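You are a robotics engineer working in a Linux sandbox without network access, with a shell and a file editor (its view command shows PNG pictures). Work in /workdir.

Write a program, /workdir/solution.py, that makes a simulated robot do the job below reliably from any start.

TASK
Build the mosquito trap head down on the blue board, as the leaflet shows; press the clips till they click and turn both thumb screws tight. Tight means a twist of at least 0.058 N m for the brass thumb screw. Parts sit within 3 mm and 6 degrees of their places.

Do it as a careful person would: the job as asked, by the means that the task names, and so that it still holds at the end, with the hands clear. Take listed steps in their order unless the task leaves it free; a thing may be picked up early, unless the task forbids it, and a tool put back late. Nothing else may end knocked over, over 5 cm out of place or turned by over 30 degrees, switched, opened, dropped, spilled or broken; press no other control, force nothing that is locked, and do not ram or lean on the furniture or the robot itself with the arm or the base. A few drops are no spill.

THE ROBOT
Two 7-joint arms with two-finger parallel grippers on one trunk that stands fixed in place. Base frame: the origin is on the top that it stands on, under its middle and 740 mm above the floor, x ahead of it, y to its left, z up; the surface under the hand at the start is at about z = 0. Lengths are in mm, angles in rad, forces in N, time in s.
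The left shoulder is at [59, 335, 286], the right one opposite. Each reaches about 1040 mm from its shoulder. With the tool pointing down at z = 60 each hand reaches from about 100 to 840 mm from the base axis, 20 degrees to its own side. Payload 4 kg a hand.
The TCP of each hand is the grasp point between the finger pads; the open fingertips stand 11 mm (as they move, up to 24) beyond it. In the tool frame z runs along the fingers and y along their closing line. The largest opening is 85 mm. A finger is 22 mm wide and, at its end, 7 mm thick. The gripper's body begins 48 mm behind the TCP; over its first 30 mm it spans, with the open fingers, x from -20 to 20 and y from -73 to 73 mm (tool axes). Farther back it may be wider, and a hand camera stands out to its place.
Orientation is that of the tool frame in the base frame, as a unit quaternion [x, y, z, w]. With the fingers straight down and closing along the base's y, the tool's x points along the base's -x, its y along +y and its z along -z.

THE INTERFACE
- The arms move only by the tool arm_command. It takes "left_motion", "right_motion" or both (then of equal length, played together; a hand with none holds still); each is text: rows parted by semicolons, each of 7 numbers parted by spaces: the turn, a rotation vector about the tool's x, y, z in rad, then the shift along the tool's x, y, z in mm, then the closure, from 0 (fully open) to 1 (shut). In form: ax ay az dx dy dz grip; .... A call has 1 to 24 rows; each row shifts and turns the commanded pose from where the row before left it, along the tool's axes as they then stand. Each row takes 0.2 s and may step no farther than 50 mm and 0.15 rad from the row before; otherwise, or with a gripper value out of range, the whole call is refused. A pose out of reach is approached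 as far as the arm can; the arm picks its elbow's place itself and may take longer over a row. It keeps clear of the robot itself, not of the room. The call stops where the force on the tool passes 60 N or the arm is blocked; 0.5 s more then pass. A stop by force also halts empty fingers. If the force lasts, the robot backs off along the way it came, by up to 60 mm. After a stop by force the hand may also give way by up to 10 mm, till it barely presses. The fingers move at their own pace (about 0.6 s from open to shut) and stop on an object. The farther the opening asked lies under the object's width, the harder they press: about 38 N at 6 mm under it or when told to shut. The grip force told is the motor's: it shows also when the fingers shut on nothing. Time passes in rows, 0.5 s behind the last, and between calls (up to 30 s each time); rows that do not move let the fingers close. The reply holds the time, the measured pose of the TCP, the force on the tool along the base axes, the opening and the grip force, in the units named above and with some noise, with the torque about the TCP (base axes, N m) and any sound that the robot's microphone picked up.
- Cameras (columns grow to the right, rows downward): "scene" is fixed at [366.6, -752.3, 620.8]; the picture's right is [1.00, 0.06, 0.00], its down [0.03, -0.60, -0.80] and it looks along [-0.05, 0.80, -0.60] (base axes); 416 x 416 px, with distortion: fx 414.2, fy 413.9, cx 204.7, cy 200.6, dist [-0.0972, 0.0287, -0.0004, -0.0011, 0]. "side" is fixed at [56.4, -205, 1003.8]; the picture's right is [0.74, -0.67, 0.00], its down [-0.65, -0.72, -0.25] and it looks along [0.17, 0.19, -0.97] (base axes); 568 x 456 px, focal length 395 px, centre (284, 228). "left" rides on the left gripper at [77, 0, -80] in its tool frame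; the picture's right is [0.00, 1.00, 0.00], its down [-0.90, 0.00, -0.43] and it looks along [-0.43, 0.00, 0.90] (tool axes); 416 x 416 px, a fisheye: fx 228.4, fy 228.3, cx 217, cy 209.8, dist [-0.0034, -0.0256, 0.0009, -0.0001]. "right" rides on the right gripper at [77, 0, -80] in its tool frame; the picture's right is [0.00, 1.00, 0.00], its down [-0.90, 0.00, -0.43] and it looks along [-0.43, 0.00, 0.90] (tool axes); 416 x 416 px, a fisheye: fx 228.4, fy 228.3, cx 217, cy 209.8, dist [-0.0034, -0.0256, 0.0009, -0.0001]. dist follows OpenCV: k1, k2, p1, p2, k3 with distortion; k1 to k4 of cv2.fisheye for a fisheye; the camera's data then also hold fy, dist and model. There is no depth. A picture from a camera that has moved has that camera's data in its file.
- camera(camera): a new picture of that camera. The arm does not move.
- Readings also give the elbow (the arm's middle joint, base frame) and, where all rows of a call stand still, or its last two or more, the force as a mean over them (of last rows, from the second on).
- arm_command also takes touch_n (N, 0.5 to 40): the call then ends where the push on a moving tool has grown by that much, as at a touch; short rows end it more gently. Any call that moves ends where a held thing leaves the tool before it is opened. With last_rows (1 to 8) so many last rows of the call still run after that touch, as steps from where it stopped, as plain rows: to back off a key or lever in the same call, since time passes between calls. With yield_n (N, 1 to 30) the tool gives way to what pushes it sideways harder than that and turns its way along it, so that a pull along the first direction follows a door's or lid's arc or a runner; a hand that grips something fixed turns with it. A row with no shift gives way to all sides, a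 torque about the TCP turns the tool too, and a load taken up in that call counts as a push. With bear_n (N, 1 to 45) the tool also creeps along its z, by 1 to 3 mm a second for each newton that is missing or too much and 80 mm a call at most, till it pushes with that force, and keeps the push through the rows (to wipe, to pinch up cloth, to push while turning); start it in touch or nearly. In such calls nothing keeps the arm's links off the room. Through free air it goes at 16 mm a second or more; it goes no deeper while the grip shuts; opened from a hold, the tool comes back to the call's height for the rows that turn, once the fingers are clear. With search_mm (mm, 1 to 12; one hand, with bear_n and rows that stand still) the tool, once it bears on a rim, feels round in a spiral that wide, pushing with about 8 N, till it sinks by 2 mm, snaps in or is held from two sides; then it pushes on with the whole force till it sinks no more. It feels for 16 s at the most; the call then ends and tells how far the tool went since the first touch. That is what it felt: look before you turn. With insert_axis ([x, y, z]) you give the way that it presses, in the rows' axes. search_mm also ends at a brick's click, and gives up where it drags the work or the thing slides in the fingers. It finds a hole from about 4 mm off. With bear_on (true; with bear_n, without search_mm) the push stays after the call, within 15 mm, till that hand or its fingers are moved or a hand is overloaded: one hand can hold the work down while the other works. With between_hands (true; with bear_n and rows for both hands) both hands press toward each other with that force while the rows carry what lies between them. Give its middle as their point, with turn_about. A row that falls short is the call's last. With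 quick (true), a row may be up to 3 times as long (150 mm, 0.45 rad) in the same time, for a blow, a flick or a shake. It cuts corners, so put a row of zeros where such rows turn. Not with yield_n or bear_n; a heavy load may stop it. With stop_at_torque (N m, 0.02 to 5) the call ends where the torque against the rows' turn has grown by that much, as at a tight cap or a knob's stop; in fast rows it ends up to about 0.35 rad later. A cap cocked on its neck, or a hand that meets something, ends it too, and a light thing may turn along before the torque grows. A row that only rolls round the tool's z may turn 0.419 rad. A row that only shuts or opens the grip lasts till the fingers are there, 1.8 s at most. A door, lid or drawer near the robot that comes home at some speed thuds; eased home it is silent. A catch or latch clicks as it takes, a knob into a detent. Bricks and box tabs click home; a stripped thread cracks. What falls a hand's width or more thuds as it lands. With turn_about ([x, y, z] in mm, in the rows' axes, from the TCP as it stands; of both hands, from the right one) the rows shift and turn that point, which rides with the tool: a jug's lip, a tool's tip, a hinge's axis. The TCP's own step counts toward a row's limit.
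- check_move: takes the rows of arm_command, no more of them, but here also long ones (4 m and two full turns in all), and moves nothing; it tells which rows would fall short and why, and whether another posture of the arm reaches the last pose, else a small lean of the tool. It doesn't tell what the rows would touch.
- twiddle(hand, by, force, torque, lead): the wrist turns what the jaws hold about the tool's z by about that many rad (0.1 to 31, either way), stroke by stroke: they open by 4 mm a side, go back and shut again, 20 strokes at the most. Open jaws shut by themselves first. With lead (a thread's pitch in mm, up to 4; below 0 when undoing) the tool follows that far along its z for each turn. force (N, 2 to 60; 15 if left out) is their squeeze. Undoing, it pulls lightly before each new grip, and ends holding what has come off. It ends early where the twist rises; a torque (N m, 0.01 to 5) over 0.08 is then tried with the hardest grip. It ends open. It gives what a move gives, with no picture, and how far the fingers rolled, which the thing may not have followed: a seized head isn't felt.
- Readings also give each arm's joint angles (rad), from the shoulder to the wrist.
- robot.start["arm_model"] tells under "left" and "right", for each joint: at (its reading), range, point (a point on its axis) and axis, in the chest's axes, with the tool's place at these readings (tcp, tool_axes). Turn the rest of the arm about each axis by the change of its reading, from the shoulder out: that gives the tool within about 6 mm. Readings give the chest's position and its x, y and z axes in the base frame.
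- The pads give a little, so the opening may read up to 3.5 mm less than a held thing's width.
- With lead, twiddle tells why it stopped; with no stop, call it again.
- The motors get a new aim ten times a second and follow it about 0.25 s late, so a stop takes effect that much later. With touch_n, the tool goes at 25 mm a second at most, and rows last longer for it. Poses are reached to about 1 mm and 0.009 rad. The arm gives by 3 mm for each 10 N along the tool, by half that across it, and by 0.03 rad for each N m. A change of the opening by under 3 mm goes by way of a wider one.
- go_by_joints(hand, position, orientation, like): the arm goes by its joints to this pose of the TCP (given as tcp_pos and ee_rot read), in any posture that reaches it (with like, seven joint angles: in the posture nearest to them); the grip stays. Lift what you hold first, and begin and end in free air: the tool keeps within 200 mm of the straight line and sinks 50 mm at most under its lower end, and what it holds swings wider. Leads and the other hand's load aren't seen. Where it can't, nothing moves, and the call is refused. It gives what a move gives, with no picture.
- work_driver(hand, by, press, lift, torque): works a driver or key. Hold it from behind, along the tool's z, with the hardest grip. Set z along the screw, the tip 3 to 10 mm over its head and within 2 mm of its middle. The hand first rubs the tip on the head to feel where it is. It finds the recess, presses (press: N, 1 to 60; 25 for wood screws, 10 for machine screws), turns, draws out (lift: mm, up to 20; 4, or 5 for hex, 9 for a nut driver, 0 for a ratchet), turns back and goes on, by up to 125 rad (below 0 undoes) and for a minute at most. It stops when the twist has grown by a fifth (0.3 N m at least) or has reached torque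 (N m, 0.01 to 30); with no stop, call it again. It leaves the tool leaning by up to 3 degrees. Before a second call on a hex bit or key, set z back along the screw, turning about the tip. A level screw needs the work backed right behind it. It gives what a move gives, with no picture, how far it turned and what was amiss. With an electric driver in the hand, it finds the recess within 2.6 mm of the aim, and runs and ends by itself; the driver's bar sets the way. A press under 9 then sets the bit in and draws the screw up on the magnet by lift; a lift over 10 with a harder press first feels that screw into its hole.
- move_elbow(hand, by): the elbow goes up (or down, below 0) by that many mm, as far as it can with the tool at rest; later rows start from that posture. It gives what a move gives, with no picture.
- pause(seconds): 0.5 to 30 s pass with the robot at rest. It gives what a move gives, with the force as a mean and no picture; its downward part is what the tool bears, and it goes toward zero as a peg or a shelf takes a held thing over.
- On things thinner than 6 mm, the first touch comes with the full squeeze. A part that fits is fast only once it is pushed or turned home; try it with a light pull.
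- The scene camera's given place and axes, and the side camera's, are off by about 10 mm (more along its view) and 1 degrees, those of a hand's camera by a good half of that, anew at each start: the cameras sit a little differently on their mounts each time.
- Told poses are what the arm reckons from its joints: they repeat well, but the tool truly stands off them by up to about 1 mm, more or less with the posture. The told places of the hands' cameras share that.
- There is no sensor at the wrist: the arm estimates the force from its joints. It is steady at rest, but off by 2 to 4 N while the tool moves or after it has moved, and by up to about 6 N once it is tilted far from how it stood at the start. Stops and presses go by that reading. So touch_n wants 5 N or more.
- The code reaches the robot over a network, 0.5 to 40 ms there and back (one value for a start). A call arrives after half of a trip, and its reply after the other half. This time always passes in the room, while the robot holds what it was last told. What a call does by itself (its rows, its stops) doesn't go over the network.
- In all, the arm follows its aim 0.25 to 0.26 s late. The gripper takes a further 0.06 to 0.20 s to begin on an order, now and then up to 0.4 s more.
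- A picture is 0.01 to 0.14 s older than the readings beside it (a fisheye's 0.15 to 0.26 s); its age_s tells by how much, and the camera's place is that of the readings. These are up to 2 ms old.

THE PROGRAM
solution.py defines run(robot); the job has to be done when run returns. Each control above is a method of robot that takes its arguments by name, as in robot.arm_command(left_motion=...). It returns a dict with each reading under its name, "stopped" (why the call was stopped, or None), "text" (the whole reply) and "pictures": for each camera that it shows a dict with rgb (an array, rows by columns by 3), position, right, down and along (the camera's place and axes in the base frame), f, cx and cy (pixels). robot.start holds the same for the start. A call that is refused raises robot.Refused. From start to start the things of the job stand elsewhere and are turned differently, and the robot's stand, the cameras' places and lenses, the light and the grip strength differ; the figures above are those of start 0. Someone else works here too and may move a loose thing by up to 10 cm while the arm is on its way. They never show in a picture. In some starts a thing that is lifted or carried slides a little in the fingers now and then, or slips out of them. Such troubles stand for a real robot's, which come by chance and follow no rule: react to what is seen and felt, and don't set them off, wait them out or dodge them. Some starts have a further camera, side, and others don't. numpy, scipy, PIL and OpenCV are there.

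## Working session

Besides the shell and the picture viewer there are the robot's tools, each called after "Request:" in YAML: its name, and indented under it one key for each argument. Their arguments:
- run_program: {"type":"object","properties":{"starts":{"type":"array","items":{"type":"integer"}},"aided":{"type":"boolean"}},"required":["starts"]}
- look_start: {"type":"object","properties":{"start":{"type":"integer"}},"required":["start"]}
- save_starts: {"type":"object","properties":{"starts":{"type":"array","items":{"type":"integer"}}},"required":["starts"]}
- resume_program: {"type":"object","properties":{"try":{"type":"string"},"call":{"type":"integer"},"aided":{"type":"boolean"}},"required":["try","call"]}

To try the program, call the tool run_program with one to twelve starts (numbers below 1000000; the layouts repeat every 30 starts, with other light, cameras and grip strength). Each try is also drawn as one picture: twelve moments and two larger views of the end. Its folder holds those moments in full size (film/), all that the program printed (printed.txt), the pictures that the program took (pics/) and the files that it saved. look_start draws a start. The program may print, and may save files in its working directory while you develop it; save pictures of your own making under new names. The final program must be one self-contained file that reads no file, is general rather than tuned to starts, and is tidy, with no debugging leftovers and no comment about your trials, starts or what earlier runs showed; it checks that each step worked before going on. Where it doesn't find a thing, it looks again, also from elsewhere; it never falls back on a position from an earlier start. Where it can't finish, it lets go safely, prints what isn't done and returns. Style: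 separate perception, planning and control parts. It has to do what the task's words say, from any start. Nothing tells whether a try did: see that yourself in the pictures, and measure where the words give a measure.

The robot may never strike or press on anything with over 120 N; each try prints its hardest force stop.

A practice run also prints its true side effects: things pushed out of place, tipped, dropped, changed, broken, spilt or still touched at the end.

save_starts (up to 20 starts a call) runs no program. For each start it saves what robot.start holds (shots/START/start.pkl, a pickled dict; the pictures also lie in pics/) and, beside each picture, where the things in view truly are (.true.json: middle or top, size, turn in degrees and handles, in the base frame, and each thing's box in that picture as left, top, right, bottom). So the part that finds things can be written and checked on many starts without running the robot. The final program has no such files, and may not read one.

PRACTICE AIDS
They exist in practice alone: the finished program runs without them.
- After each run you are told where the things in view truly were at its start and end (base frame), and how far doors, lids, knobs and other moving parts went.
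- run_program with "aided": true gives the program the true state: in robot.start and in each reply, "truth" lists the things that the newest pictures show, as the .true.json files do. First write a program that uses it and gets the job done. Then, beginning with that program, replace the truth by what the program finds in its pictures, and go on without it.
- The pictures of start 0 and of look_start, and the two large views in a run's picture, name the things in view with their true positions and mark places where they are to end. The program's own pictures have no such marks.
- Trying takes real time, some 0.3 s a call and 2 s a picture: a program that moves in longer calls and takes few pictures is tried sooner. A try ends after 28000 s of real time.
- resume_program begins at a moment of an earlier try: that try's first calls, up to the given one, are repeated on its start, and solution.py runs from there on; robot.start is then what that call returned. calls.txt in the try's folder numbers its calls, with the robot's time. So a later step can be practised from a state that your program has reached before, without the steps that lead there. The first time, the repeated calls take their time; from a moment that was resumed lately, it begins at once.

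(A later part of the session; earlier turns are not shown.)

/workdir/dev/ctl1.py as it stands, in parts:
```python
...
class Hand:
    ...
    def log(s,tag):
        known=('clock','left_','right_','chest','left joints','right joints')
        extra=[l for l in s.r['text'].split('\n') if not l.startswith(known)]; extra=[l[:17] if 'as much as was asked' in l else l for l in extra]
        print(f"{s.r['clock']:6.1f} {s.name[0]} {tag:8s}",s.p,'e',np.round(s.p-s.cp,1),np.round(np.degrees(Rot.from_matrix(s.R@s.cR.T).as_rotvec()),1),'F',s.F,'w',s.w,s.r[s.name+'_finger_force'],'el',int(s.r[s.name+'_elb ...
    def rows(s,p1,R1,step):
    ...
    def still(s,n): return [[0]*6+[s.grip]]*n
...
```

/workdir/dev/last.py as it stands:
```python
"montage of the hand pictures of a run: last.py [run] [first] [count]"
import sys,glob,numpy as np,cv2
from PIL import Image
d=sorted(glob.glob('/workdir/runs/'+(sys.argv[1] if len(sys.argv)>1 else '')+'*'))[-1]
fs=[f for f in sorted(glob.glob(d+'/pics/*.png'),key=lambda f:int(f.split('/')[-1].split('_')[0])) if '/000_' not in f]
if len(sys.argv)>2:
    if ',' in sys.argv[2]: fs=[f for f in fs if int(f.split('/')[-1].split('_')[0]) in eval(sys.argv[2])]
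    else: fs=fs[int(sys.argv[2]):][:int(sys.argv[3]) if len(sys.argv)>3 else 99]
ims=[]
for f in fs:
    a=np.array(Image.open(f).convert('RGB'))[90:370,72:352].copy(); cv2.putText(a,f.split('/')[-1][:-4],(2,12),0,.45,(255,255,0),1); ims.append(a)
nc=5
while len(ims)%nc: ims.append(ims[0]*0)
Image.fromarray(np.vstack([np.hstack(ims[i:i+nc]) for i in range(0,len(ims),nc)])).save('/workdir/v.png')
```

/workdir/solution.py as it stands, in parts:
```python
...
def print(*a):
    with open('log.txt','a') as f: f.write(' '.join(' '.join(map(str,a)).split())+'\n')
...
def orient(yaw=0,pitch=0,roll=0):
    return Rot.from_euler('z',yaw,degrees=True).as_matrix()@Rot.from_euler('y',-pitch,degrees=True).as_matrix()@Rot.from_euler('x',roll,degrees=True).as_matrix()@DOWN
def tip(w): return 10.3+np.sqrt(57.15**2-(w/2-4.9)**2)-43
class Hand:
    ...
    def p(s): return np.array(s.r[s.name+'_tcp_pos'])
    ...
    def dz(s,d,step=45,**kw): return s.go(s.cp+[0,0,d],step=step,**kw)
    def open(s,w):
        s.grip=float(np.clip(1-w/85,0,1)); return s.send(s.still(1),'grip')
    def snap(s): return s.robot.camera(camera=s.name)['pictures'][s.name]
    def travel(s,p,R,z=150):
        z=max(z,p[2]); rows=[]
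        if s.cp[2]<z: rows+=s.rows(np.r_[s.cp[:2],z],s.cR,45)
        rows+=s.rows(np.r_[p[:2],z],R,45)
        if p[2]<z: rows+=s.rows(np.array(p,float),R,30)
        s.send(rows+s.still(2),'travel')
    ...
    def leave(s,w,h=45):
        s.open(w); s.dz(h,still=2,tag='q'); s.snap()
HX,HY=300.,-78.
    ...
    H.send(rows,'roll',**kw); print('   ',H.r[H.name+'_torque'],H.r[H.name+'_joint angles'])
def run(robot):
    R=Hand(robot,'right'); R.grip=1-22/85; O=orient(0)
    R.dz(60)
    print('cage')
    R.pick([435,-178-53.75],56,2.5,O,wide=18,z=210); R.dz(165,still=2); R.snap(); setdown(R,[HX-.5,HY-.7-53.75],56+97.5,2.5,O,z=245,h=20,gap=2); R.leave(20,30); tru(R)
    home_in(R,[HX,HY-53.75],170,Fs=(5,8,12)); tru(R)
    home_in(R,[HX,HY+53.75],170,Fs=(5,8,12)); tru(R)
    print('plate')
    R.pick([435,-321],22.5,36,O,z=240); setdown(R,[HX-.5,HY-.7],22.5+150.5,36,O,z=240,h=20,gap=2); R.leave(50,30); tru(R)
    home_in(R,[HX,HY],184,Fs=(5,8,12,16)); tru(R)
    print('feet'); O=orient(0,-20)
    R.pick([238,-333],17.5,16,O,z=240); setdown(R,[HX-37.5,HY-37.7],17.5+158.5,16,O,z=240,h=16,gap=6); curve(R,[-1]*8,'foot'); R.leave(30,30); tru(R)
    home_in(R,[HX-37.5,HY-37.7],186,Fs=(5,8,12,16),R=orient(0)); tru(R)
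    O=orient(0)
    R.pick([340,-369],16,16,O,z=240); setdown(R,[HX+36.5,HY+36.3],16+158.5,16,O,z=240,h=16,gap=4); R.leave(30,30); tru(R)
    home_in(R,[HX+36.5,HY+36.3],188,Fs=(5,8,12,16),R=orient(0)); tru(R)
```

```bash
cd /workdir; cat runs/017_start0/log.txt; cat runs/017_start0/printed.txt; python dev/last.py 017
```

```text
418.2 r go [ 259.5 -119.9 209.3] e [ 1. -0.3 -0.1] [0. 0. 0.] F [-2. 1.9 -1.5] w 21.3 0.0 el -416
cage
421.8 r travel [ 436.2 -231.3 114.8] e [ 1.2 0.4 -0.5] [ 0. -0.1 0.1] F [-0.4 1. 0.6] w 21.3 0.0 el -538
423.3 r go [ 435.8 -231. 79.4] e [ 0.8 0.8 -0.9] [0. 0. 0.1] F [-1. 1.5 1.4] w 21.3 0.1 el -536
424.4 r grip [ 435.9 -231.1 79.4] e [ 0.9 0.7 -0.9] [ 0. -0.1 0.1] F [-0.6 1.3 0.9] w 2.5 32.3 el -536
426.1 r go [ 435.8 -231.3 244.4] e [ 0.8 0.4 -0.9] [ 0. -0.1 0.1] F [-0.1 0.8 -1.1] w 2.5 32.4 el -530
428.3 r travel [ 300.1 -132.3 196.2] e [ 0.6 0.1 -1.6] [0. 0. 0.1] F [-0.2 -0.1 0.9] w 2.5 32.3 el -435
431.2 r set [ 300.5 -132.5 178.8] e [ 1. -0.1 -1. ] [ 0.1 -0.1 0.1] F [0.8 0.6 2.5] w 2.5 32.3 el -432
truth [('funnel cover', [300.0, -79.0, 125.0], -90.0), ('brass thumb ', [259.0, -120.0, 117.0], -108.0), ('grey catch c', [300.0, -79.0, 140.0], -90.0)]
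434.3 r grip [ 300.4 -132.1 208.5] e [ 0.9 0.3 -1.3] [ 0.1 -0.1 0.1] F [-2. 0.6 -0.6] w 0.0 30.8 el -438
435.6 r travel [ 300.1 -131.9 198.4] e [ 0.1 -0.2 -1.3] [ 0.1 -0.1 0.1] F [-1.7 1. 0.8] w 0.0 30.8 el -436
437.9 r press5 [ 301. -131.9 192. ] e [ 1. -0.2 10.3] [ 0.1 -0.1 0.1] F [-1.1 1.1 1.5] w 0.0 30.5 el -434 ['stopped in row 9 ']
439.4 r press8 [ 301.1 -131.5 192. ] e [ 0.1 0.4 18. ] [0. 0. 0.] F [-0.9 1. 2. ] w 0.0 30.1 el -434 ['heard: snap', 'stopped in row 5 ']
truth [('funnel cover', [300.0, -79.0, 125.0], -90.0), ('brass thumb ', [259.0, -120.0, 117.0], -108.0), ('grey catch c', [300.0, -79.0, 139.0], -90.0)]
443.9 r grip [ 300.7 -131.9 228.3] e [-0.4 -0.4 0.3] [0. 0. 0.] F [-0.8 0. -0.3] w 0.0 29.9 el -441
445.6 r travel [299.2 -24.2 199. ] e [-0.8 0.1 -0.7] [0. 0. 0.] F [-0.6 1.5 1.5] w 0.0 30.1 el -324
448.2 r press5 [299.9 -24.2 192.2] e [-0.1 0.1 10.5] [0. 0. 0.] F [-1.4 0.9 1.9] w 0.0 29.8 el -323 ['stopped in row 11']
449.8 r press8 [299.9 -24.1 192. ] e [ 0. 0.1 17.8] [0.1 0. 0. ] F [-1.8 1.1 2.2] w 0.0 30.3 el -322 ['heard: pop', 'stopped in row 6 ']
truth [('funnel cover', [300.0, -79.0, 125.0], -90.0), ('brass thumb ', [259.0, -119.0, 117.0], -108.0), ('grey catch c', [300.0, -79.0, 139.0], -90.0)]
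plate
457.7 r travel [ 434.5 -321.2 80.8] e [-0.5 -0.2 0.4] [-0.1 0. -0.1] F [-0.5 0.6 0.6] w 50.4 0.0 el -614
459.3 r go [ 434.3 -321.9 45.9] e [-0.7 -0.9 0.5] [-0.1 0.1 -0.1] F [0.5 2.6 1.2] w 50.4 0.0 el -616
460.4 r grip [ 434.3 -321.7 45.9] e [-0.7 -0.7 0.5] [-0.1 0. -0.1] F [0.2 3.1 1.2] w 36.1 31.4 el -616
463.9 r travel [298.6 -79.1 215.4] e [-0.9 -0.4 -0.5] [-0.1 0. -0.1] F [-0.6 2. 1.3] w 36.1 31.5 el -382
466.8 r set [299.3 -78.4 198.4] e [-0.2 0.3 0.5] [-0.1 0. -0.1] F [-0.5 0.9 3.6] w 36.1 31.5 el -378
truth [('funnel cover', [300.0, -79.0, 125.0], -90.0), ('grey catch c', [300.0, -79.0, 139.0], -90.0), ('studded bott', [300.0, -79.0, 174.0], -90.0)]
470.1 r grip [298.3 -78.5 227.4] e [-1.2 0.2 -0.5] [-0.1 0. -0.1] F [-0.2 1.4 -0.2] w 0.0 28.2 el -384
471.4 r travel [299.7 -78.1 213.4] e [-0.3 -0.1 -0.3] [-0.1 0. -0.1] F [-0.8 0.5 2.3] w 0.0 27.9 el -380
473.8 r press5 [299.3 -78.1 206.3] e [-0.7 -0.1 10.6] [-0.1 0. -0.1] F [-2. 1.4 2.8] w 0.0 28.8 el -378 ['heard: snap', 'stopped in row 10']
truth [('funnel cover', [300.0, -79.0, 125.0], -90.0), ('grey catch c', [300.0, -79.0, 139.0], -90.0), ('studded bott', [300.0, -79.0, 173.0], -90.0)]
feet
481.4 r travel [ 246.6 -333.1 75.6] e [ 0.3 -0.1 0.2] [-0.2 0. -0.1] F [-0.1 1.4 0.8] w 30.0 0.0 el -643
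482.9 r go [ 246.6 -333.6 41. ] e [ 0.3 -0.6 0.6] [-0.1 0. -0.1] F [-1.3 2.3 2.2] w 30.0 0.0 el -644
483.8 r grip [ 246.7 -333.7 41.1] e [ 0.4 -0.7 0.7] [-0.1 0. -0.1] F [-0.7 2.4 2.6] w 16.0 31.4 el -643
486.9 r travel [ 270.7 -115.3 214.9] e [-0.1 0.4 0. ] [-0.1 0. -0.1] F [-0.6 1.7 2.1] w 16.0 32.1 el -427
488.8 r set [ 270.6 -115.3 205. ] e [-0.2 0.4 0.1] [-0.2 0. -0.1] F [-1.7 1.7 0.7] w 16.0 32.4 el -427
foot 203.9/204.0/0.5 | 202.9/203.1/0.8 | 201.9/201.9/0.8 | 200.9/201.3/2.0 | 199.9/200.2/2.4 * snap | 198.9/200.1/4.3 | 197.9/200.0/7.1 | 196.9/200.0/7.3
truth [('funnel cover', [300.0, -79.0, 125.0], -90.0), ('grey catch c', [300.0, -79.0, 139.0], -90.0), ('studded bott', [300.0, -79.0, 173.0], -90.0), ('rubber foot', [263.0, -116.0, 178.0], -90.0)]
501.2 r grip [ 271.2 -115.5 227.3] e [0.4 0.2 0.4] [-0. 0. -0.1] F [-1.3 2.3 -0.6] w 0.0 30.0 el -428
502.9 r travel [ 262.7 -116.1 216.5] e [ 0.2 -0.4 0.8] [-0.2 0. -0.2] F [-1. 0.5 0.9] w 0.0 30.8 el -413
505.6 r press5 [ 262.3 -116. 208.1] e [-0.2 -0.3 10.4] [-0.2 0. -0.2] F [-0.9 0.2 2.5] w 0.0 30.6 el -410 ['stopped in row 11']
507.0 r press8 [ 262. -115.9 208. ] e [-0.3 0.1 17.9] [0. 0. 0.] F [-0.5 0.9 1.8] w 0.0 30.1 el -409 ['heard: pop', 'stopped in row 4 ']
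truth [('funnel cover', [300.0, -79.0, 125.0], -90.0), ('grey catch c', [300.0, -79.0, 139.0], -90.0), ('studded bott', [300.0, -79.0, 173.0], -90.0), ('rubber foot', [263.0, -116.0, 178.0], -90.0)]
514.5 r travel [ 342.2 -368. 74.9] e [ 2.2 1. -0.5] [-0.1 0. 0.3] F [-0.8 -0.3 1.5] w 30.5 0.1 el -673
516.0 r go [ 341.4 -368. 40. ] e [ 1.4 1. -0.4] [-0.1 0. 0.3] F [-1.5 0.1 1.8] w 30.5 0.0 el -676
517.1 r grip [ 341.4 -368. 39.9] e [ 1.4 1. -0.5] [-0.1 0. 0.3] F [-2. 0.1 1.4] w 16.0 30.7 el -676
520.8 r travel [337.5 -41.2 215. ] e [1. 0.5 0.1] [0.2 0.1 0.3] F [-0.5 1.6 0.5] w 16.0 30.5 el -352
522.9 r set [337.3 -40.8 203.6] e [0.8 0.9 0.7] [0.2 0. 0.3] F [0.5 0.2 3.5] w 16.0 30.4 el -350
truth [('funnel cover', [300.0, -79.0, 125.0], -90.0), ('grey catch c', [300.0, -79.0, 139.0], -90.0), ('studded bott', [300.0, -79.0, 173.0], -90.0), ('rubber foot', [263.0, -116.0, 178.0], -90.0), ('rubber foot', [337.0, -42.0, 179.0], -93.0)]
526.1 r grip [337.3 -40.9 233. ] e [0.8 0.8 0.1] [0.2 0. 0.3] F [-0.7 1.8 -0.7] w 0.0 31.3 el -353
527.4 r travel [336.9 -41. 217.7] e [0.4 0.7 0. ] [0.2 0. 0.5] F [-1.9 1.4 1.2] w 0.0 30.4 el -351
530.5 r press5 [337.2 -41.1 208.2] e [0.7 0.6 8.5] [0.1 0. 0.5] F [-0.6 1.1 1.6] w 0.0 30.5 el -350 ['heard: snap', 'stopped in row 13']
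truth [('funnel cover', [300.0, -79.0, 125.0], -90.0), ('grey catch c', [300.0, -79.0, 139.0], -90.0), ('studded bott', [300.0, -79.0, 173.0], -90.0), ('rubber foot', [263.0, -116.0, 178.0], -90.0), ('rubber foot', [337.0, -42.0, 178.0], -93.0)]
```

View /workdir/v.png

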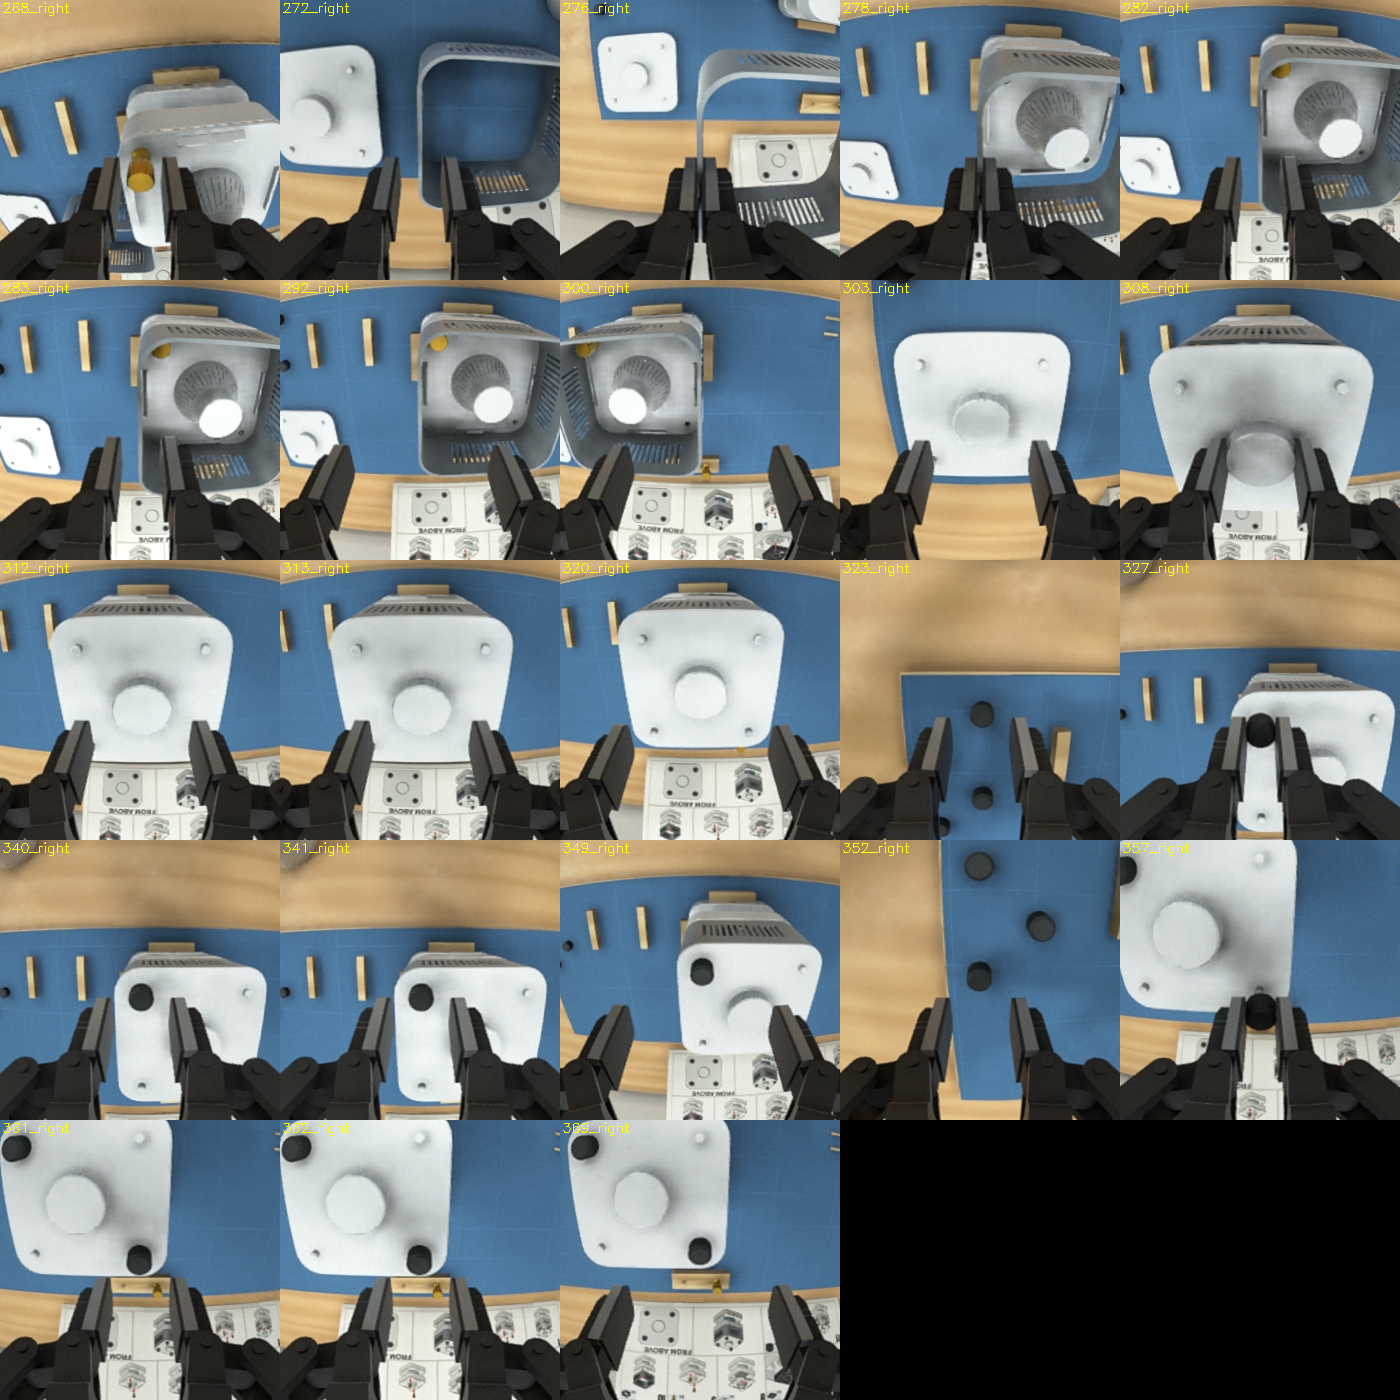

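```bash
cd /workdir; grep -n -E " (44[0-9]|45[0-3]|43[0-9])\.[0-9] s" runs/017_start0/calls.txt | cut -d: -f2; tail -1 runs/017_start0/calls.txt; python - <<'EOF'
s=open('solution.py').read()
s=s[:s.index('def run(robot)')]+'''def alltru(robot):
    r=robot.camera(camera='scene'); T=r['truth']; T=T['things'] if isinstance(T,dict) else T
    print('   truth',[(t['name'][-7:],*t['centre'],t['tilt']) for t in T if abs(t['centre'][0]-300)<60 and abs(t['centre'][1]+78)<60])
def run(robot):
    R=Hand(robot,'right'); O=orient(0); alltru(robot)
    R.open(50); R.travel([HX,HY-.7,176+tip(36)],O,240); R.open(26); R.dz(6,step=1,still=2); alltru(robot); R.dz(-6,step=1,still=2); R.leave(50,35)
    R.open(26); R.travel([HX-37,HY-38,175+tip(16)],O,240); R.open(8); R.dz(5,step=1,still=2); alltru(robot); R.dz(-5,step=1,still=2); R.leave(26,35)
'''
open('solution.py','w').write(s)
EOF
```

```text
232 431.2 s arm_command
233 432.1 s arm_command
234 433.2 s arm_command
235 433.2 s camera
236 433.2 s camera
237 434.3 s arm_command
238 435.6 s arm_command
239 437.9 s arm_command
240 439.4 s arm_command
241 440.2 s arm_command
242 441.5 s arm_command
243 442.6 s arm_command
244 442.6 s camera
245 443.9 s arm_command
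246 445.6 s arm_command
247 448.2 s arm_command
248 449.8 s arm_command
249 450.5 s arm_command
250 451.8 s arm_command
251 452.9 s arm_command
252 452.9 s camera
253 453.8 s arm_command
318 534.0 s camera
```

Request:
resume_program:
  try: "017_start0"
  call: 318
  aided: true

```text
start 0: the program ran to its end; ended at 554 s after 19 calls; force stops 0; side effects: none; picture: runs/018_start0/film.png
truly, at the start (base frame, mm): small square fan middle [360.0, 312.0, 20.0], turned -90.0 degrees; funnel cover middle [280.0, -238.0, 42.0], turned -90.0 degrees; lithium cell middle [248.0, 152.0, 21.0], turned -90.0 degrees; round led disc middle [330.0, 169.0, 22.0], turned -90.0 degrees; purple light dome middle [470.0, 42.0, 25.0], turned -90.0 degrees; side post middle [265.0, 232.0, 30.0], turned -90.0 degrees; side post middle [265.0, 277.0, 30.0], turned -90.0 degrees; fan housing middle [445.0, 212.0, 31.0], turned -90.0 degrees; brass thumb screw middle [475.0, -18.0, 31.0], turned -90.0 degrees; brass thumb screw middle [475.0, -68.0, 31.0], turned -90.0 degrees; grey catch cage middle [435.0, -178.0, 41.0], turned -90.0 degrees; studded bottom plate middle [435.0, -321.0, 22.0], turned -90.0 degrees; rubber foot middle [238.0, -333.0, 19.0], turned -90.0 degrees; rubber foot middle [272.0, -369.0, 19.0], turned -90.0 degrees; rubber foot middle [306.0, -333.0, 19.0], turned -90.0 degrees; rubber foot middle [340.0, -369.0, 19.0], turned -90.0 degrees
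truly, at the end (base frame, mm): funnel cover middle [300.0, -79.0, 125.0], turned -90.0 degrees; side post middle [299.0, -124.0, 59.0], turned -90.0 degrees; side post middle [299.0, -32.0, 59.0], turned -90.0 degrees; fan housing middle [299.0, -78.0, 88.0], turned -90.0 degrees; brass thumb screw middle [475.0, -18.0, 31.0], turned -90.0 degrees; grey catch cage middle [300.0, -79.0, 139.0], turned -90.0 degrees; studded bottom plate middle [300.0, -79.0, 174.0], turned -89.0 degrees; rubber foot middle [263.0, -116.0, 179.0], turned -90.0 degrees; rubber foot middle [272.0, -369.0, 19.0], turned -90.0 degrees; rubber foot middle [306.0, -333.0, 19.0], turned -90.0 degrees; rubber foot middle [337.0, -42.0, 179.0], turned -93.0 degrees; lamp head middle [299.0, -78.0, 32.0], turned -90.0 degrees; blue work board middle [360.0, -3.0, 13.0], turned -90.0 degrees; trap leaflet middle [634.0, 23.0, 133.0], turned -91.0 degrees
```

```bash
cd /workdir; cat runs/018_start0/log.txt; cat runs/018_start0/printed.txt
```

```text
truth [('l cover', 300.0, -79.0, 125.0, 0), ('de post', 299.0, -124.0, 59.0, 0), ('de post', 299.0, -32.0, 59.0, 0), ('housing', 299.0, -78.0, 88.0, 0), ('ch cage', 300.0, -79.0, 139.0, 0), ('m plate', 300.0, -79.0, 173.0, 0), ('er foot', 263.0, -116.0, 178.0, 0), ('er foot', 337.0, -42.0, 178.0, 0), ('mp head', 299.0, -78.0, 32.0, 0)]
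536.9 r travel [299.8 -79. 198.5] e [-0.2 -0.3 -0.4] [ 0.1 0. -0.2] F [-0.8 1.1 1. ] w 50.4 0.0 el -380
538.0 r grip [299.8 -79. 198.7] e [-0.2 -0.3 -0.2] [ 0.1 0. -0.2] F [-1. 1.3 1.4] w 36.1 30.5 el -380
540.0 r go [299.8 -79.4 205.3] e [-0.2 -0.7 0.4] [ 0.1 0. -0.2] F [-1.2 1.6 -0.2] w 36.1 31.5 el -382
truth [('l cover', 300.0, -79.0, 125.0, 0), ('de post', 299.0, -124.0, 59.0, 0), ('de post', 299.0, -32.0, 59.0, 0), ('housing', 299.0, -78.0, 88.0, 0), ('ch cage', 300.0, -79.0, 139.0, 0), ('m plate', 300.0, -79.0, 179.0, 0), ('er foot', 263.0, -116.0, 184.0, 0), ('er foot', 337.0, -42.0, 184.0, 0), ('mp head', 299.0, -78.0, 32.0, 0)]
542.2 r go [300.3 -78.6 199.8] e [0.3 0.1 0.9] [ 0.1 0. -0.2] F [-1.4 0.8 4.2] w 36.1 31.1 el -380
547.0 r travel [ 262.4 -115.9 199.1] e [-0.6 0.1 -0.3] [ 0. 0. -0.1] F [-1.2 2.9 1.3] w 26.3 0.1 el -409
547.9 r grip [ 262.4 -115.9 199.1] e [-0.6 0.1 -0.3] [-0.1 0. -0.1] F [-1.3 2.8 1.6] w 16.0 30.7 el -409
549.8 r go [ 263.4 -116.1 204.2] e [ 0.4 -0.1 -0.2] [-0.1 0. -0.1] F [-1.8 2.3 0.1] w 16.0 29.4 el -411
truth [('l cover', 300.0, -79.0, 125.0, 0), ('de post', 299.0, -124.0, 59.0, 0), ('de post', 299.0, -32.0, 59.0, 0), ('housing', 299.0, -78.0, 88.0, 0), ('ch cage', 300.0, -79.0, 139.0, 0), ('m plate', 300.0, -79.0, 179.0, 0), ('er foot', 264.0, -116.0, 184.0, 0), ('er foot', 337.0, -42.0, 184.0, 0), ('mp head', 299.0, -78.0, 32.0, 0)]
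551.7 r go [ 263. -116.1 199.5] e [ 0. -0.1 0.1] [-0.1 0. -0.1] F [-0.6 2.2 1.1] w 16.0 30.4 el -409
```

```bash
cd /workdir; python - <<'EOF'
s=open('solution.py').read()
s=s[:s.index('def run(robot)')]+'''def until(H,word,tag,n=26,d=-.5,fmax=16):
    out=[]
    for i in range(n):
        H.dz(d,step=1,still=2,tag='q2'); t=H.r['text']; f=H.r[H.name+'_mean force']
        out.append(f"{H.cp[2]:.1f}/{H.p[2]:.1f}/{f[2]:.1f}"+(' *'+t.split('heard:')[1].split('\\n')[0] if 'heard' in t else ''))
        if word in t or f[2]>fmax: break
    print(tag,' | '.join(out),H.r[H.name+'_torque'],f)
def lift(R,robot):
    R.open(18); R.travel([HX,HY-.7-53.75,154+tip(2.5)],orient(0),R.cp[2]+12); R.open(0); R.dz(6,step=2,still=2); alltru(robot)
def run(robot):
    R=Hand(robot,'right'); O=orient(0); R.grip=1; R.cp=np.array([300,-131.75,199.7]); R.cR=O
    R.dz(-5,step=2,still=2); until(R,'pop','wall'); R.dz(12)
    lift(R,robot); R.dz(-3,step=1,still=2); until(R,'pop','gripped'); R.dz(3,step=1); R.leave(18,25)
    lift(R,robot); R.dz(-3.5,step=1,still=2); R.leave(18,25)
    R.open(85); R.travel([HX+21,HY-.7-21,168.3+10.5+3],orient(-45),215); R.snap(); until(R,'pop','corner',fmax=20); R.dz(30)
    lift(R,robot)
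'''
open('solution.py','w').write(s)
EOF
```

```text
(no output)
```

Request:
resume_program:
  try: "017_start0"
  call: 238
  aided: true

```text
start 0: the program ran to its end; ended at 526 s after 83 calls; force stops 0; side effects: ml box is still touched; picture: runs/019_start0/film.png
truly, at the start (base frame, mm): small square fan middle [360.0, 312.0, 20.0], turned -90.0 degrees; funnel cover middle [280.0, -238.0, 42.0], turned -90.0 degrees; lithium cell middle [248.0, 152.0, 21.0], turned -90.0 degrees; round led disc middle [330.0, 169.0, 22.0], turned -90.0 degrees; purple light dome middle [470.0, 42.0, 25.0], turned -90.0 degrees; side post middle [265.0, 232.0, 30.0], turned -90.0 degrees; side post middle [265.0, 277.0, 30.0], turned -90.0 degrees; fan housing middle [445.0, 212.0, 31.0], turned -90.0 degrees; brass thumb screw middle [475.0, -18.0, 31.0], turned -90.0 degrees; brass thumb screw middle [475.0, -68.0, 31.0], turned -90.0 degrees; grey catch cage middle [435.0, -178.0, 41.0], turned -90.0 degrees; studded bottom plate middle [435.0, -321.0, 22.0], turned -90.0 degrees; rubber foot middle [238.0, -333.0, 19.0], turned -90.0 degrees; rubber foot middle [272.0, -369.0, 19.0], turned -90.0 degrees; rubber foot middle [306.0, -333.0, 19.0], turned -90.0 degrees; rubber foot middle [340.0, -369.0, 19.0], turned -90.0 degrees
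truly, at the end (base frame, mm): small square fan middle [301.0, -79.0, 93.0], turned -90.0 degrees; funnel cover middle [301.0, -79.0, 130.0], turned -90.0 degrees; round led disc middle [300.0, -78.0, 46.0], turned -90.0 degrees; side post middle [300.0, -124.0, 59.0], turned -90.0 degrees; side post middle [300.0, -32.0, 59.0], turned -90.0 degrees; fan housing middle [301.0, -79.0, 93.0], turned -90.0 degrees; brass thumb screw middle [475.0, -18.0, 31.0], turned -90.0 degrees; brass thumb screw middle [260.0, -119.0, 122.0], turned -108.0 degrees; grey catch cage middle [301.0, -79.0, 144.0], turned -90.0 degrees; studded bottom plate middle [435.0, -321.0, 22.0], turned -90.0 degrees; rubber foot middle [238.0, -333.0, 19.0], turned -90.0 degrees; rubber foot middle [272.0, -369.0, 19.0], turned -90.0 degrees; rubber foot middle [306.0, -333.0, 19.0], turned -90.0 degrees; rubber foot middle [340.0, -369.0, 19.0], turned -90.0 degrees; lamp head middle [300.0, -78.0, 32.0], turned -90.0 degrees; blue work board middle [360.0, -3.0, 13.0], turned -90.0 degrees
```

```bash
cd /workdir; cat runs/019_start0/log.txt; cat runs/019_start0/printed.txt
```

```text
437.1 r go [ 300.6 -131.8 193.4] e [ 0.6 -0.1 -1.3] [ 0.1 -0.1 0.1] F [-1.3 1.8 0.9] w 0.0 30.4 el -435
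wall 194.2/193.4/0.8 | 193.7/192.6/2.1 | 193.2/192.6/2.0 | 192.7/192.0/2.8 | 192.2/191.9/3.9 | 191.7/191.8/6.5 * snap | 191.2/191.8/7.0 | 190.7/191.7/7.0 | 190.2/191.6/9.5 | 189.7/191.6/9.3 | 189.2/191.5/12.1 | 188.7/191.5/12.1 | 188.2/191.4/15.0 | 187.7/191.4/14.9 | 187.2/191.3/16.8 [-0.26, -0.1, 0.17] [-2.08, -0.67, 16.82]
454.4 r go [ 300.1 -132.3 197.7] e [ 0.1 -0.6 -1.5] [ 0.1 -0.1 0.1] F [-0.8 1.6 0.1] w 0.0 30.2 el -436
457.0 r travel [ 300.4 -132.4 177. ] e [ 0.4 0. -1.3] [ 0.1 -0.1 0.1] F [-1. 2.5 1.7] w 17.9 0.1 el -431
458.1 r grip [ 300.5 -132.2 177. ] e [ 0.5 0.2 -1.3] [ 0.1 -0.1 0.1] F [-0.6 3.4 1.6] w 2.5 32.4 el -431
459.6 r go [ 300.9 -132.6 183. ] e [ 0.9 -0.2 -1.3] [ 0.1 -0.1 0.1] F [ 0.3 3.1 -0.5] w 2.5 32.8 el -433 ['heard: pop']
truth [('are fan', 300.0, -79.0, 89.0, 0), ('l cover', 300.0, -79.0, 125.0, 0), ('de post', 299.0, -125.0, 59.0, 0), ('de post', 299.0, -33.0, 59.0, 0), ('housing', 299.0, -79.0, 88.0, 0), ('b screw', 259.0, -120.0, 117.0, 0), ('ch cage', 300.0, -79.0, 145.0, 0), ('mp head', 299.0, -79.0, 32.0, 0)]
461.1 r go [ 300.6 -132.6 179.9] e [ 0.6 -0.2 -1.4] [ 0.1 -0.1 0.1] F [-0.4 3.6 1. ] w 2.5 32.2 el -432
gripped 180.8/180.0/0.9 | 180.3/178.8/1.3 | 179.8/178.8/1.4 | 179.3/178.0/2.9 | 178.8/178.0/2.8 | 178.3/177.6/4.0 | 177.8/177.1/4.2 * snap | 177.3/177.1/3.7 | 176.8/177.1/4.8 | 176.3/177.0/7.5 | 175.8/177.0/7.5 | 175.3/177.0/10.2 | 174.8/177.0/10.2 | 174.3/177.0/12.9 | 173.8/177.0/12.8 | 173.3/176.9/15.8 | 172.8/176.9/15.7 | 172.3/176.6/18.1 * pop [-0.36, 0.01, 0.21] [-2.42, -1.62, 18.07]
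482.1 r go [ 301.3 -132. 176.7] e [1.3 0.4 1.4] [0.2 0. 0.2] F [-1.9 1.6 9.8] w 2.5 31.7 el -431
486.9 r travel [ 301.1 -132.2 176.7] e [ 1.1 0.2 -1.6] [ 0.1 -0.1 0.1] F [-0.6 0.9 2. ] w 17.9 0.0 el -431
488.1 r grip [ 301.1 -132.3 176.7] e [ 1.1 0.1 -1.6] [ 0.1 -0.1 0.1] F [-0.6 0.7 1.6] w 2.5 32.6 el -431
489.6 r go [ 300.7 -131.9 181.9] e [ 0.7 0.5 -2.4] [-0.1 -0.1 0.1] F [-1.7 1.3 -2.6] w 2.5 31.6 el -431
truth [('are fan', 301.0, -79.0, 93.0, 1), ('l cover', 300.0, -79.0, 130.0, 1), ('ed disc', 300.0, -78.0, 46.0, 0), ('de post', 300.0, -124.0, 59.0, 0), ('de post', 300.0, -32.0, 59.0, 0), ('housing', 300.0, -79.0, 93.0, 1), ('b screw', 259.0, -120.0, 122.0, 1), ('ch cage', 300.0, -79.0, 144.0, 1), ('mp head', 300.0, -78.0, 32.0, 0)]
491.3 r go [ 300.6 -131.9 179.2] e [ 0.6 0.5 -1.6] [ 0. -0.1 0.1] F [-1.6 2.2 -1. ] w 2.5 31.8 el -429
497.3 r travel [322. -99.3 179.9] e [ 1. 0.4 -1.9] [-0. -0.1 0.3] F [-1.5 -0.2 1.9] w 85.1 0.5 el -387
corner 181.3/179.9/1.6 | 180.8/179.5/2.6 | 180.3/179.4/2.5 | 179.8/179.1/3.1 | 179.3/179.1/3.6 | 178.8/178.7/5.6 | 178.3/178.7/5.6 | 177.8/178.7/5.7 | 177.3/178.6/8.8 | 176.8/178.6/8.8 | 176.3/178.7/10.8 | 175.8/178.7/10.9 | 175.3/178.6/13.2 | 174.8/178.6/13.1 | 174.3/178.5/16.2 | 173.8/178.5/16.0 | 173.3/178.5/15.9 | 172.8/178.5/18.3 | 172.3/178.4/18.3 | 171.8/178.4/20.9 [-0.04, -0.09, 0.1] [-1.17, -2.52, 20.86]
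520.1 r go [322.2 -99.2 200. ] e [ 1.2 0.5 -1.8] [ 0.1 -0.1 0.3] F [-1.7 1.8 -1.3] w 85.1 0.0 el -392
524.1 r travel [ 300.4 -132.7 177.1] e [ 0.4 -0.2 -1.2] [-0.1 0. 0.1] F [0.1 1.1 0.9] w 17.9 0.1 el -430
525.0 r grip [ 300.6 -132.2 176.9] e [ 0.6 0.2 -1.4] [-0.1 0. 0.1] F [0.1 1.5 0.3] w 2.5 32.1 el -428
526.5 r go [ 301.2 -131.8 182.4] e [ 1.2 0.6 -1.9] [-0.2 0. 0.1] F [-1.1 1.5 -2.6] w 2.5 32.2 el -430
truth [('are fan', 301.0, -79.0, 93.0, 1), ('l cover', 301.0, -79.0, 130.0, 1), ('ed disc', 300.0, -78.0, 46.0, 0), ('de post', 300.0, -124.0, 59.0, 0), ('de post', 300.0, -32.0, 59.0, 0), ('housing', 301.0, -79.0, 93.0, 1), ('b screw', 260.0, -119.0, 122.0, 1), ('ch cage', 301.0, -79.0, 144.0, 1), ('mp head', 300.0, -78.0, 32.0, 0)]
```

```bash
cd /workdir; ls runs/005_start0/pics | grep png | tr '\n' ' '; cat runs/005_start0/log.txt 2>/dev/null| head -20; cat runs/005_start0/printed.txt | head -30; python - <<'EOF'
import numpy as np,cv2,glob
from PIL import Image
fs=['shots/3/pics/000_left.png','shots/7/pics/000_right.png','runs/017_start0/pics/272_right.png','runs/017_start0/pics/312_right.png']
ims=[]
for f in fs:
    a=np.array(Image.open(f).convert('RGB'))[216:416,20:416]
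    a=(255*(a/255.)**.6).astype(np.uint8)
    ims.append(cv2.resize(a,None,fx=2,fy=2,interpolation=cv2.INTER_CUBIC))
Image.fromarray(np.vstack([np.hstack(ims[:2]),np.hstack(ims[2:])])).save('v.png')
EOF
```

```text
000_left.png 000_right.png 000_scene.png 000_side.png 004_left.png 006_left.png 008_left.png 010_left.png 073_left.png 075_left.png 078_left.png 080_left.png 082_left.png 084_left.png 086_left.png right go [ 400. -420.  300.] err [ 0.2 -0.3  0.2] [ 0.11 -0.11  0.  ] F [-1.4  2.1  0.9] w 85.1 t 2.5 None []
left go [300. -78. 120.] err [ 0.5 -0.4  0.6] [0. 0. 0.] F [-1.9 -0.1  0.9] w 85.1 t 5.3 None []
a [300.5 -78.4 120.6] [0. 0. 0.] F [-1.9 -0.1  0.9] w 85.1 q [0.639, 0.691, -0.635, 1.669, 0.485, 0.942, 1.686] el [277.0, 176.9, 612.0] t 5.3
{'position': array([224. , -77.7, 200.4]), 'right': array([-8.e-04,  1.e+00,  0.e+00]), 'down': array([9.032e-01, 7.000e-04, 4.291e-01]), 'along': array([ 4.291e-01,  4.000e-04, -9.032e-01]), 'f': 228.4, 'cx': 217.0, 'cy': 209.8, 'fy': 228.3, 'dist': array([-0.0034, -0.0256,  0.0009, -0.0001]), 'model': 'fisheye', 'age_s': 0.201}
pause [300.6 -78.3 120.5] [0. 0. 0.] F [-1.7 -0.2  0.6] w 85.1 q [0.639, 0.693, -0.634, 1.669, 0.485, 0.944, 1.686] el [277.0, 176.9, 612.0] t 6.3
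[224.  -77.6 200.4] [ 4.291e-01  7.000e-04 -9.032e-01] [-8.e-04  1.e+00  3.e-04]
pause [300.6 -78.3 120.5] [0. 0. 0.] F [-1.7 -0.3  0.6] w 85.1 q [0.639, 0.693, -0.634, 1.669, 0.485, 0.944, 1.686] el [277.0, 176.9, 612.0] t 7.3
[224.  -77.6 200.4] [ 4.291e-01  7.000e-04 -9.032e-01] [-8.e-04  1.e+00  4.e-04]
pause [300.6 -78.3 120.5] [0. 0. 0.] F [-1.6 -0.3  0.8] w 85.1 q [0.639, 0.693, -0.634, 1.669, 0.485, 0.944, 1.686] el [277.0, 176.9, 612.0] t 8.4
[224.  -77.6 200.4] [ 4.291e-01  7.000e-04 -9.032e-01] [-8.e-04  1.e+00  4.e-04]
zero [300.6 -78.3 120.5] [0. 0. 0.] F [-1.8  0.   0.5] w 85.1 q [0.639, 0.693, -0.634, 1.669, 0.485, 0.944, 1.686] el [277.0, 176.9, 612.0] t 9.8
zero [300.6 -78.3 120.5] [0. 0. 0.] F [-1.2 -0.4  0.6] w 85.1 q [0.639, 0.693, -0.634, 1.669, 0.485, 0.944, 1.686] el [277.0, 176.9, 612.0] t 10.5
zero [300.6 -78.3 120.5] [0. 0. 0.] F [-1.2 -0.6  0.5] w 85.1 q [0.639, 0.693, -0.634, 1.669, 0.485, 0.944, 1.686] el [277.0, 176.9, 612.0] t 11.2
+.2y [300.6 -78.3 120.5] [0. 0. 0.] F [-1.5 -0.2  0.5] w 85.1 q [0.639, 0.693, -0.634, 1.669, 0.485, 0.944, 1.686] el [277.0, 176.9, 612.0] t 11.9
+.2y [300.6 -78.3 120.5] [0. 0. 0.] F [-1.7 -0.3  0.3] w 85.1 q [0.639, 0.693, -0.634, 1.669, 0.485, 0.944, 1.686] el [277.0, 176.9, 612.0] t 12.6
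+.2y [300.6 -78.3 120.5] [0. 0. 0.] F [-1.6 -0.6  0.5] w 85.1 q [0.639, 0.693, -0.634, 1.669, 0.485, 0.944, 1.686] el [277.0, 176.9, 612.0] t 13.3
+.2y [300.6 -78.3 120.5] [0. 0. 0.] F [-1.5 -0.7  0.1] w 85.1 q [0.639, 0.693, -0.634, 1.669, 0.485, 0.944, 1.686] el [277.0, 176.9, 612.0] t 14.1
+.2y [300.3 -77.3 119.3] [0. 0. 0.] F [-1.  -0.7  0.2] w 85.1 q [0.637, 0.693, -0.634, 1.674, 0.487, 0.939, 1.686] el [277.0, 176.9, 612.0] t 14.8
+.2y [300.3 -77.3 119.4] [0. 0. 0.] F [-1.3 -0.4  0.3] w 85.1 q [0.637, 0.693, -0.634, 1.674, 0.487, 0.939, 1.686] el [277.0, 176.9, 612.0] t 15.5
-.5y [300.2 -77.4 119.4] [0. 0. 0.] F [-1.2 -0.4  0.5] w 85.1 q [0.639, 0.693, -0.634, 1.674, 0.487, 0.939, 1.686] el [277.0, 176.9, 612.0] t 16.2
-.5y [299.6 -79.1 120. ] [0. 0. 0.] F [ 0.1 -0.5  0.4] w 85.1 q [0.642, 0.693, -0.634, 1.67, 0.487, 0.942, 1.682] el [277.0, 176.0, 612.0] t 16.9
-.5y [299.6 -78.9 119.9] [0. 0. 0.] F [ 0.4 -0.6  0.4] w 85.1 q [0.641, 0.693, -0.634, 1.67, 0.487, 0.942, 1.684] el [277.0, 176.0, 612.0] t 17.6
-.5y [299.6 -79.5 119.9] [0. 0. 0.] F [ 0.5 -0.7  0.2] w 85.1 q [0.642, 0.695, -0.634, 1.667, 0.487, 0.944, 1.682] el [277.0, 176.0, 612.0] t 18.3
down10 [300.2 -79.6 110.1] [0. 0. 0.] F [-0.6  0.4 -0.3] w 85.1 q [0.648, 0.71, -0.625, 1.676, 0.497, 0.922, 1.676] el [279.9, 171.1, 607.2] t 19.0
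up10 [299.8 -79.2 120. ] [0. 0. 0.] F [-0.7 -0.1 -0.4] w 85.1 q [0.641, 0.693, -0.635, 1.669, 0.487, 0.942, 1.682] el [276.9, 175.9, 612.0] t 19.7
down10 [299.5 -79.6 109.9] [0.   0.11 0.  ] F [-0.3 -0.6  0.5] w 85.1 q [0.649, 0.71, -0.625, 1.677, 0.499, 0.922, 1.672] el [280.2, 171.1, 607.0] t 20.4
up10 [299.7 -79.6 119.9] [0. 0. 0.] F [-0.2  0.  -1.1] w 85.1 q [0.642, 0.695, -0.635, 1.669, 0.489, 0.942, 1.681] el [276.9, 176.0, 611.9] t 21.1
down10 [300.1 -79.4 110.2] [0.   0.11 0.  ] F [-1.6 -0.9 -0.1] w 85.1 q [0.646, 0.709, -0.627, 1.677, 0.499, 0.922, 1.674] el [280.0, 172.1, 607.8] t 21.8
up10 [299.6 -79.1 120. ] [0. 0. 0.] F [-1.  -0.5 -1.5] w 85.1 q [0.641, 0.695, -0.637, 1.67, 0.489, 0.942, 1.681] el [277.0, 176.0, 612.0] t 22.5
down10 z [300.2 -79.5 110.5] [0. 0. 0.] F [-0.8 -0.2  0.8] w 85.1 q [0.646, 0.709, -0.628, 1.677, 0.501, 0.922, 1.672] el [280.0, 172.0, 608.1] t 24.0
```

View /workdir/v.png

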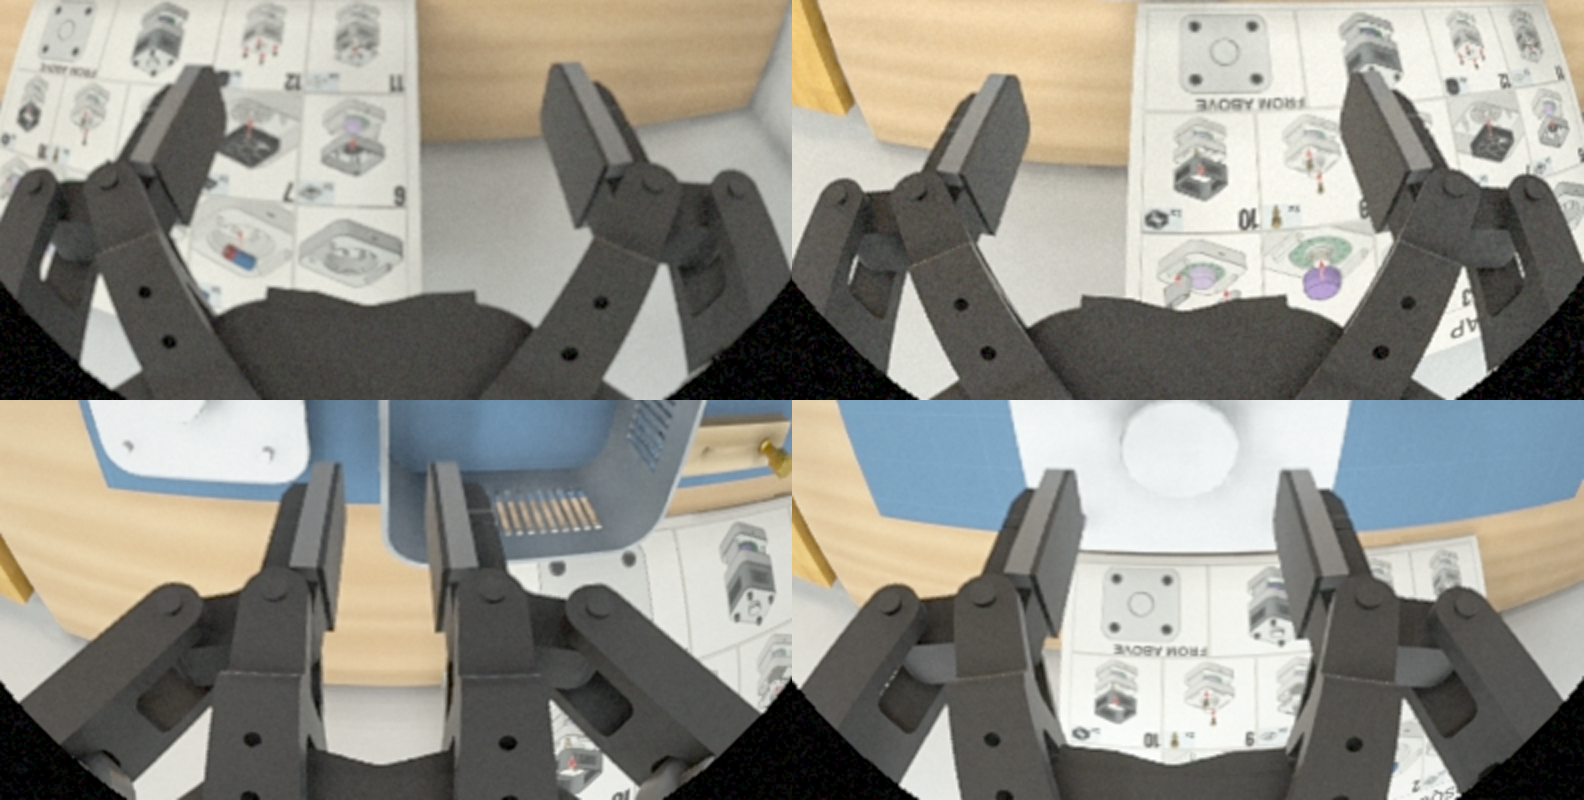

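```bash
cd /workdir; cat dev/ctl1.py > solution.py; cat >> solution.py <<'EOF'
def both(L,R,pl,pr,w):
    L.grip=R.grip=1-w/85
    a=L.rows(np.array(pl,float),orient(0),45); b=R.rows(np.array(pr,float),orient(0),45); n=max(len(a),len(b))+2
    f=lambda rows: '; '.join(' '.join(f'{v:.5f}' for v in r) for r in rows)
    L.r=R.r=L.robot.arm_command(left_motion=f(a+L.still(n-len(a))),right_motion=f(b+R.still(n-len(b)))); L.log('both'); R.log('both')
def run(robot):
    L=Hand(robot,'left');R=Hand(robot,'right')
    both(L,R,[410,240,220],[410,-240,220],85); L.snap(); R.snap()
    for H in (L,R):
        print(H.r[H.name+'_joint angles']); H.r=robot.move_elbow(hand=H.name,by=100); H.log('elbow'); print(H.r[H.name+'_joint angles'])
    both(L,R,[390,110,200],[390,-130,200],50); L.snap(); R.snap()
    both(L,R,[400,300,200],[310,-78,110],24); L.snap(); R.snap()
    both(L,R,[400,300,200],[400,-300,200],24)
    both(L,R,[310,-78,110],[400,-300,200],66); L.snap(); R.snap()
EOF
```

```text
(no output)
```

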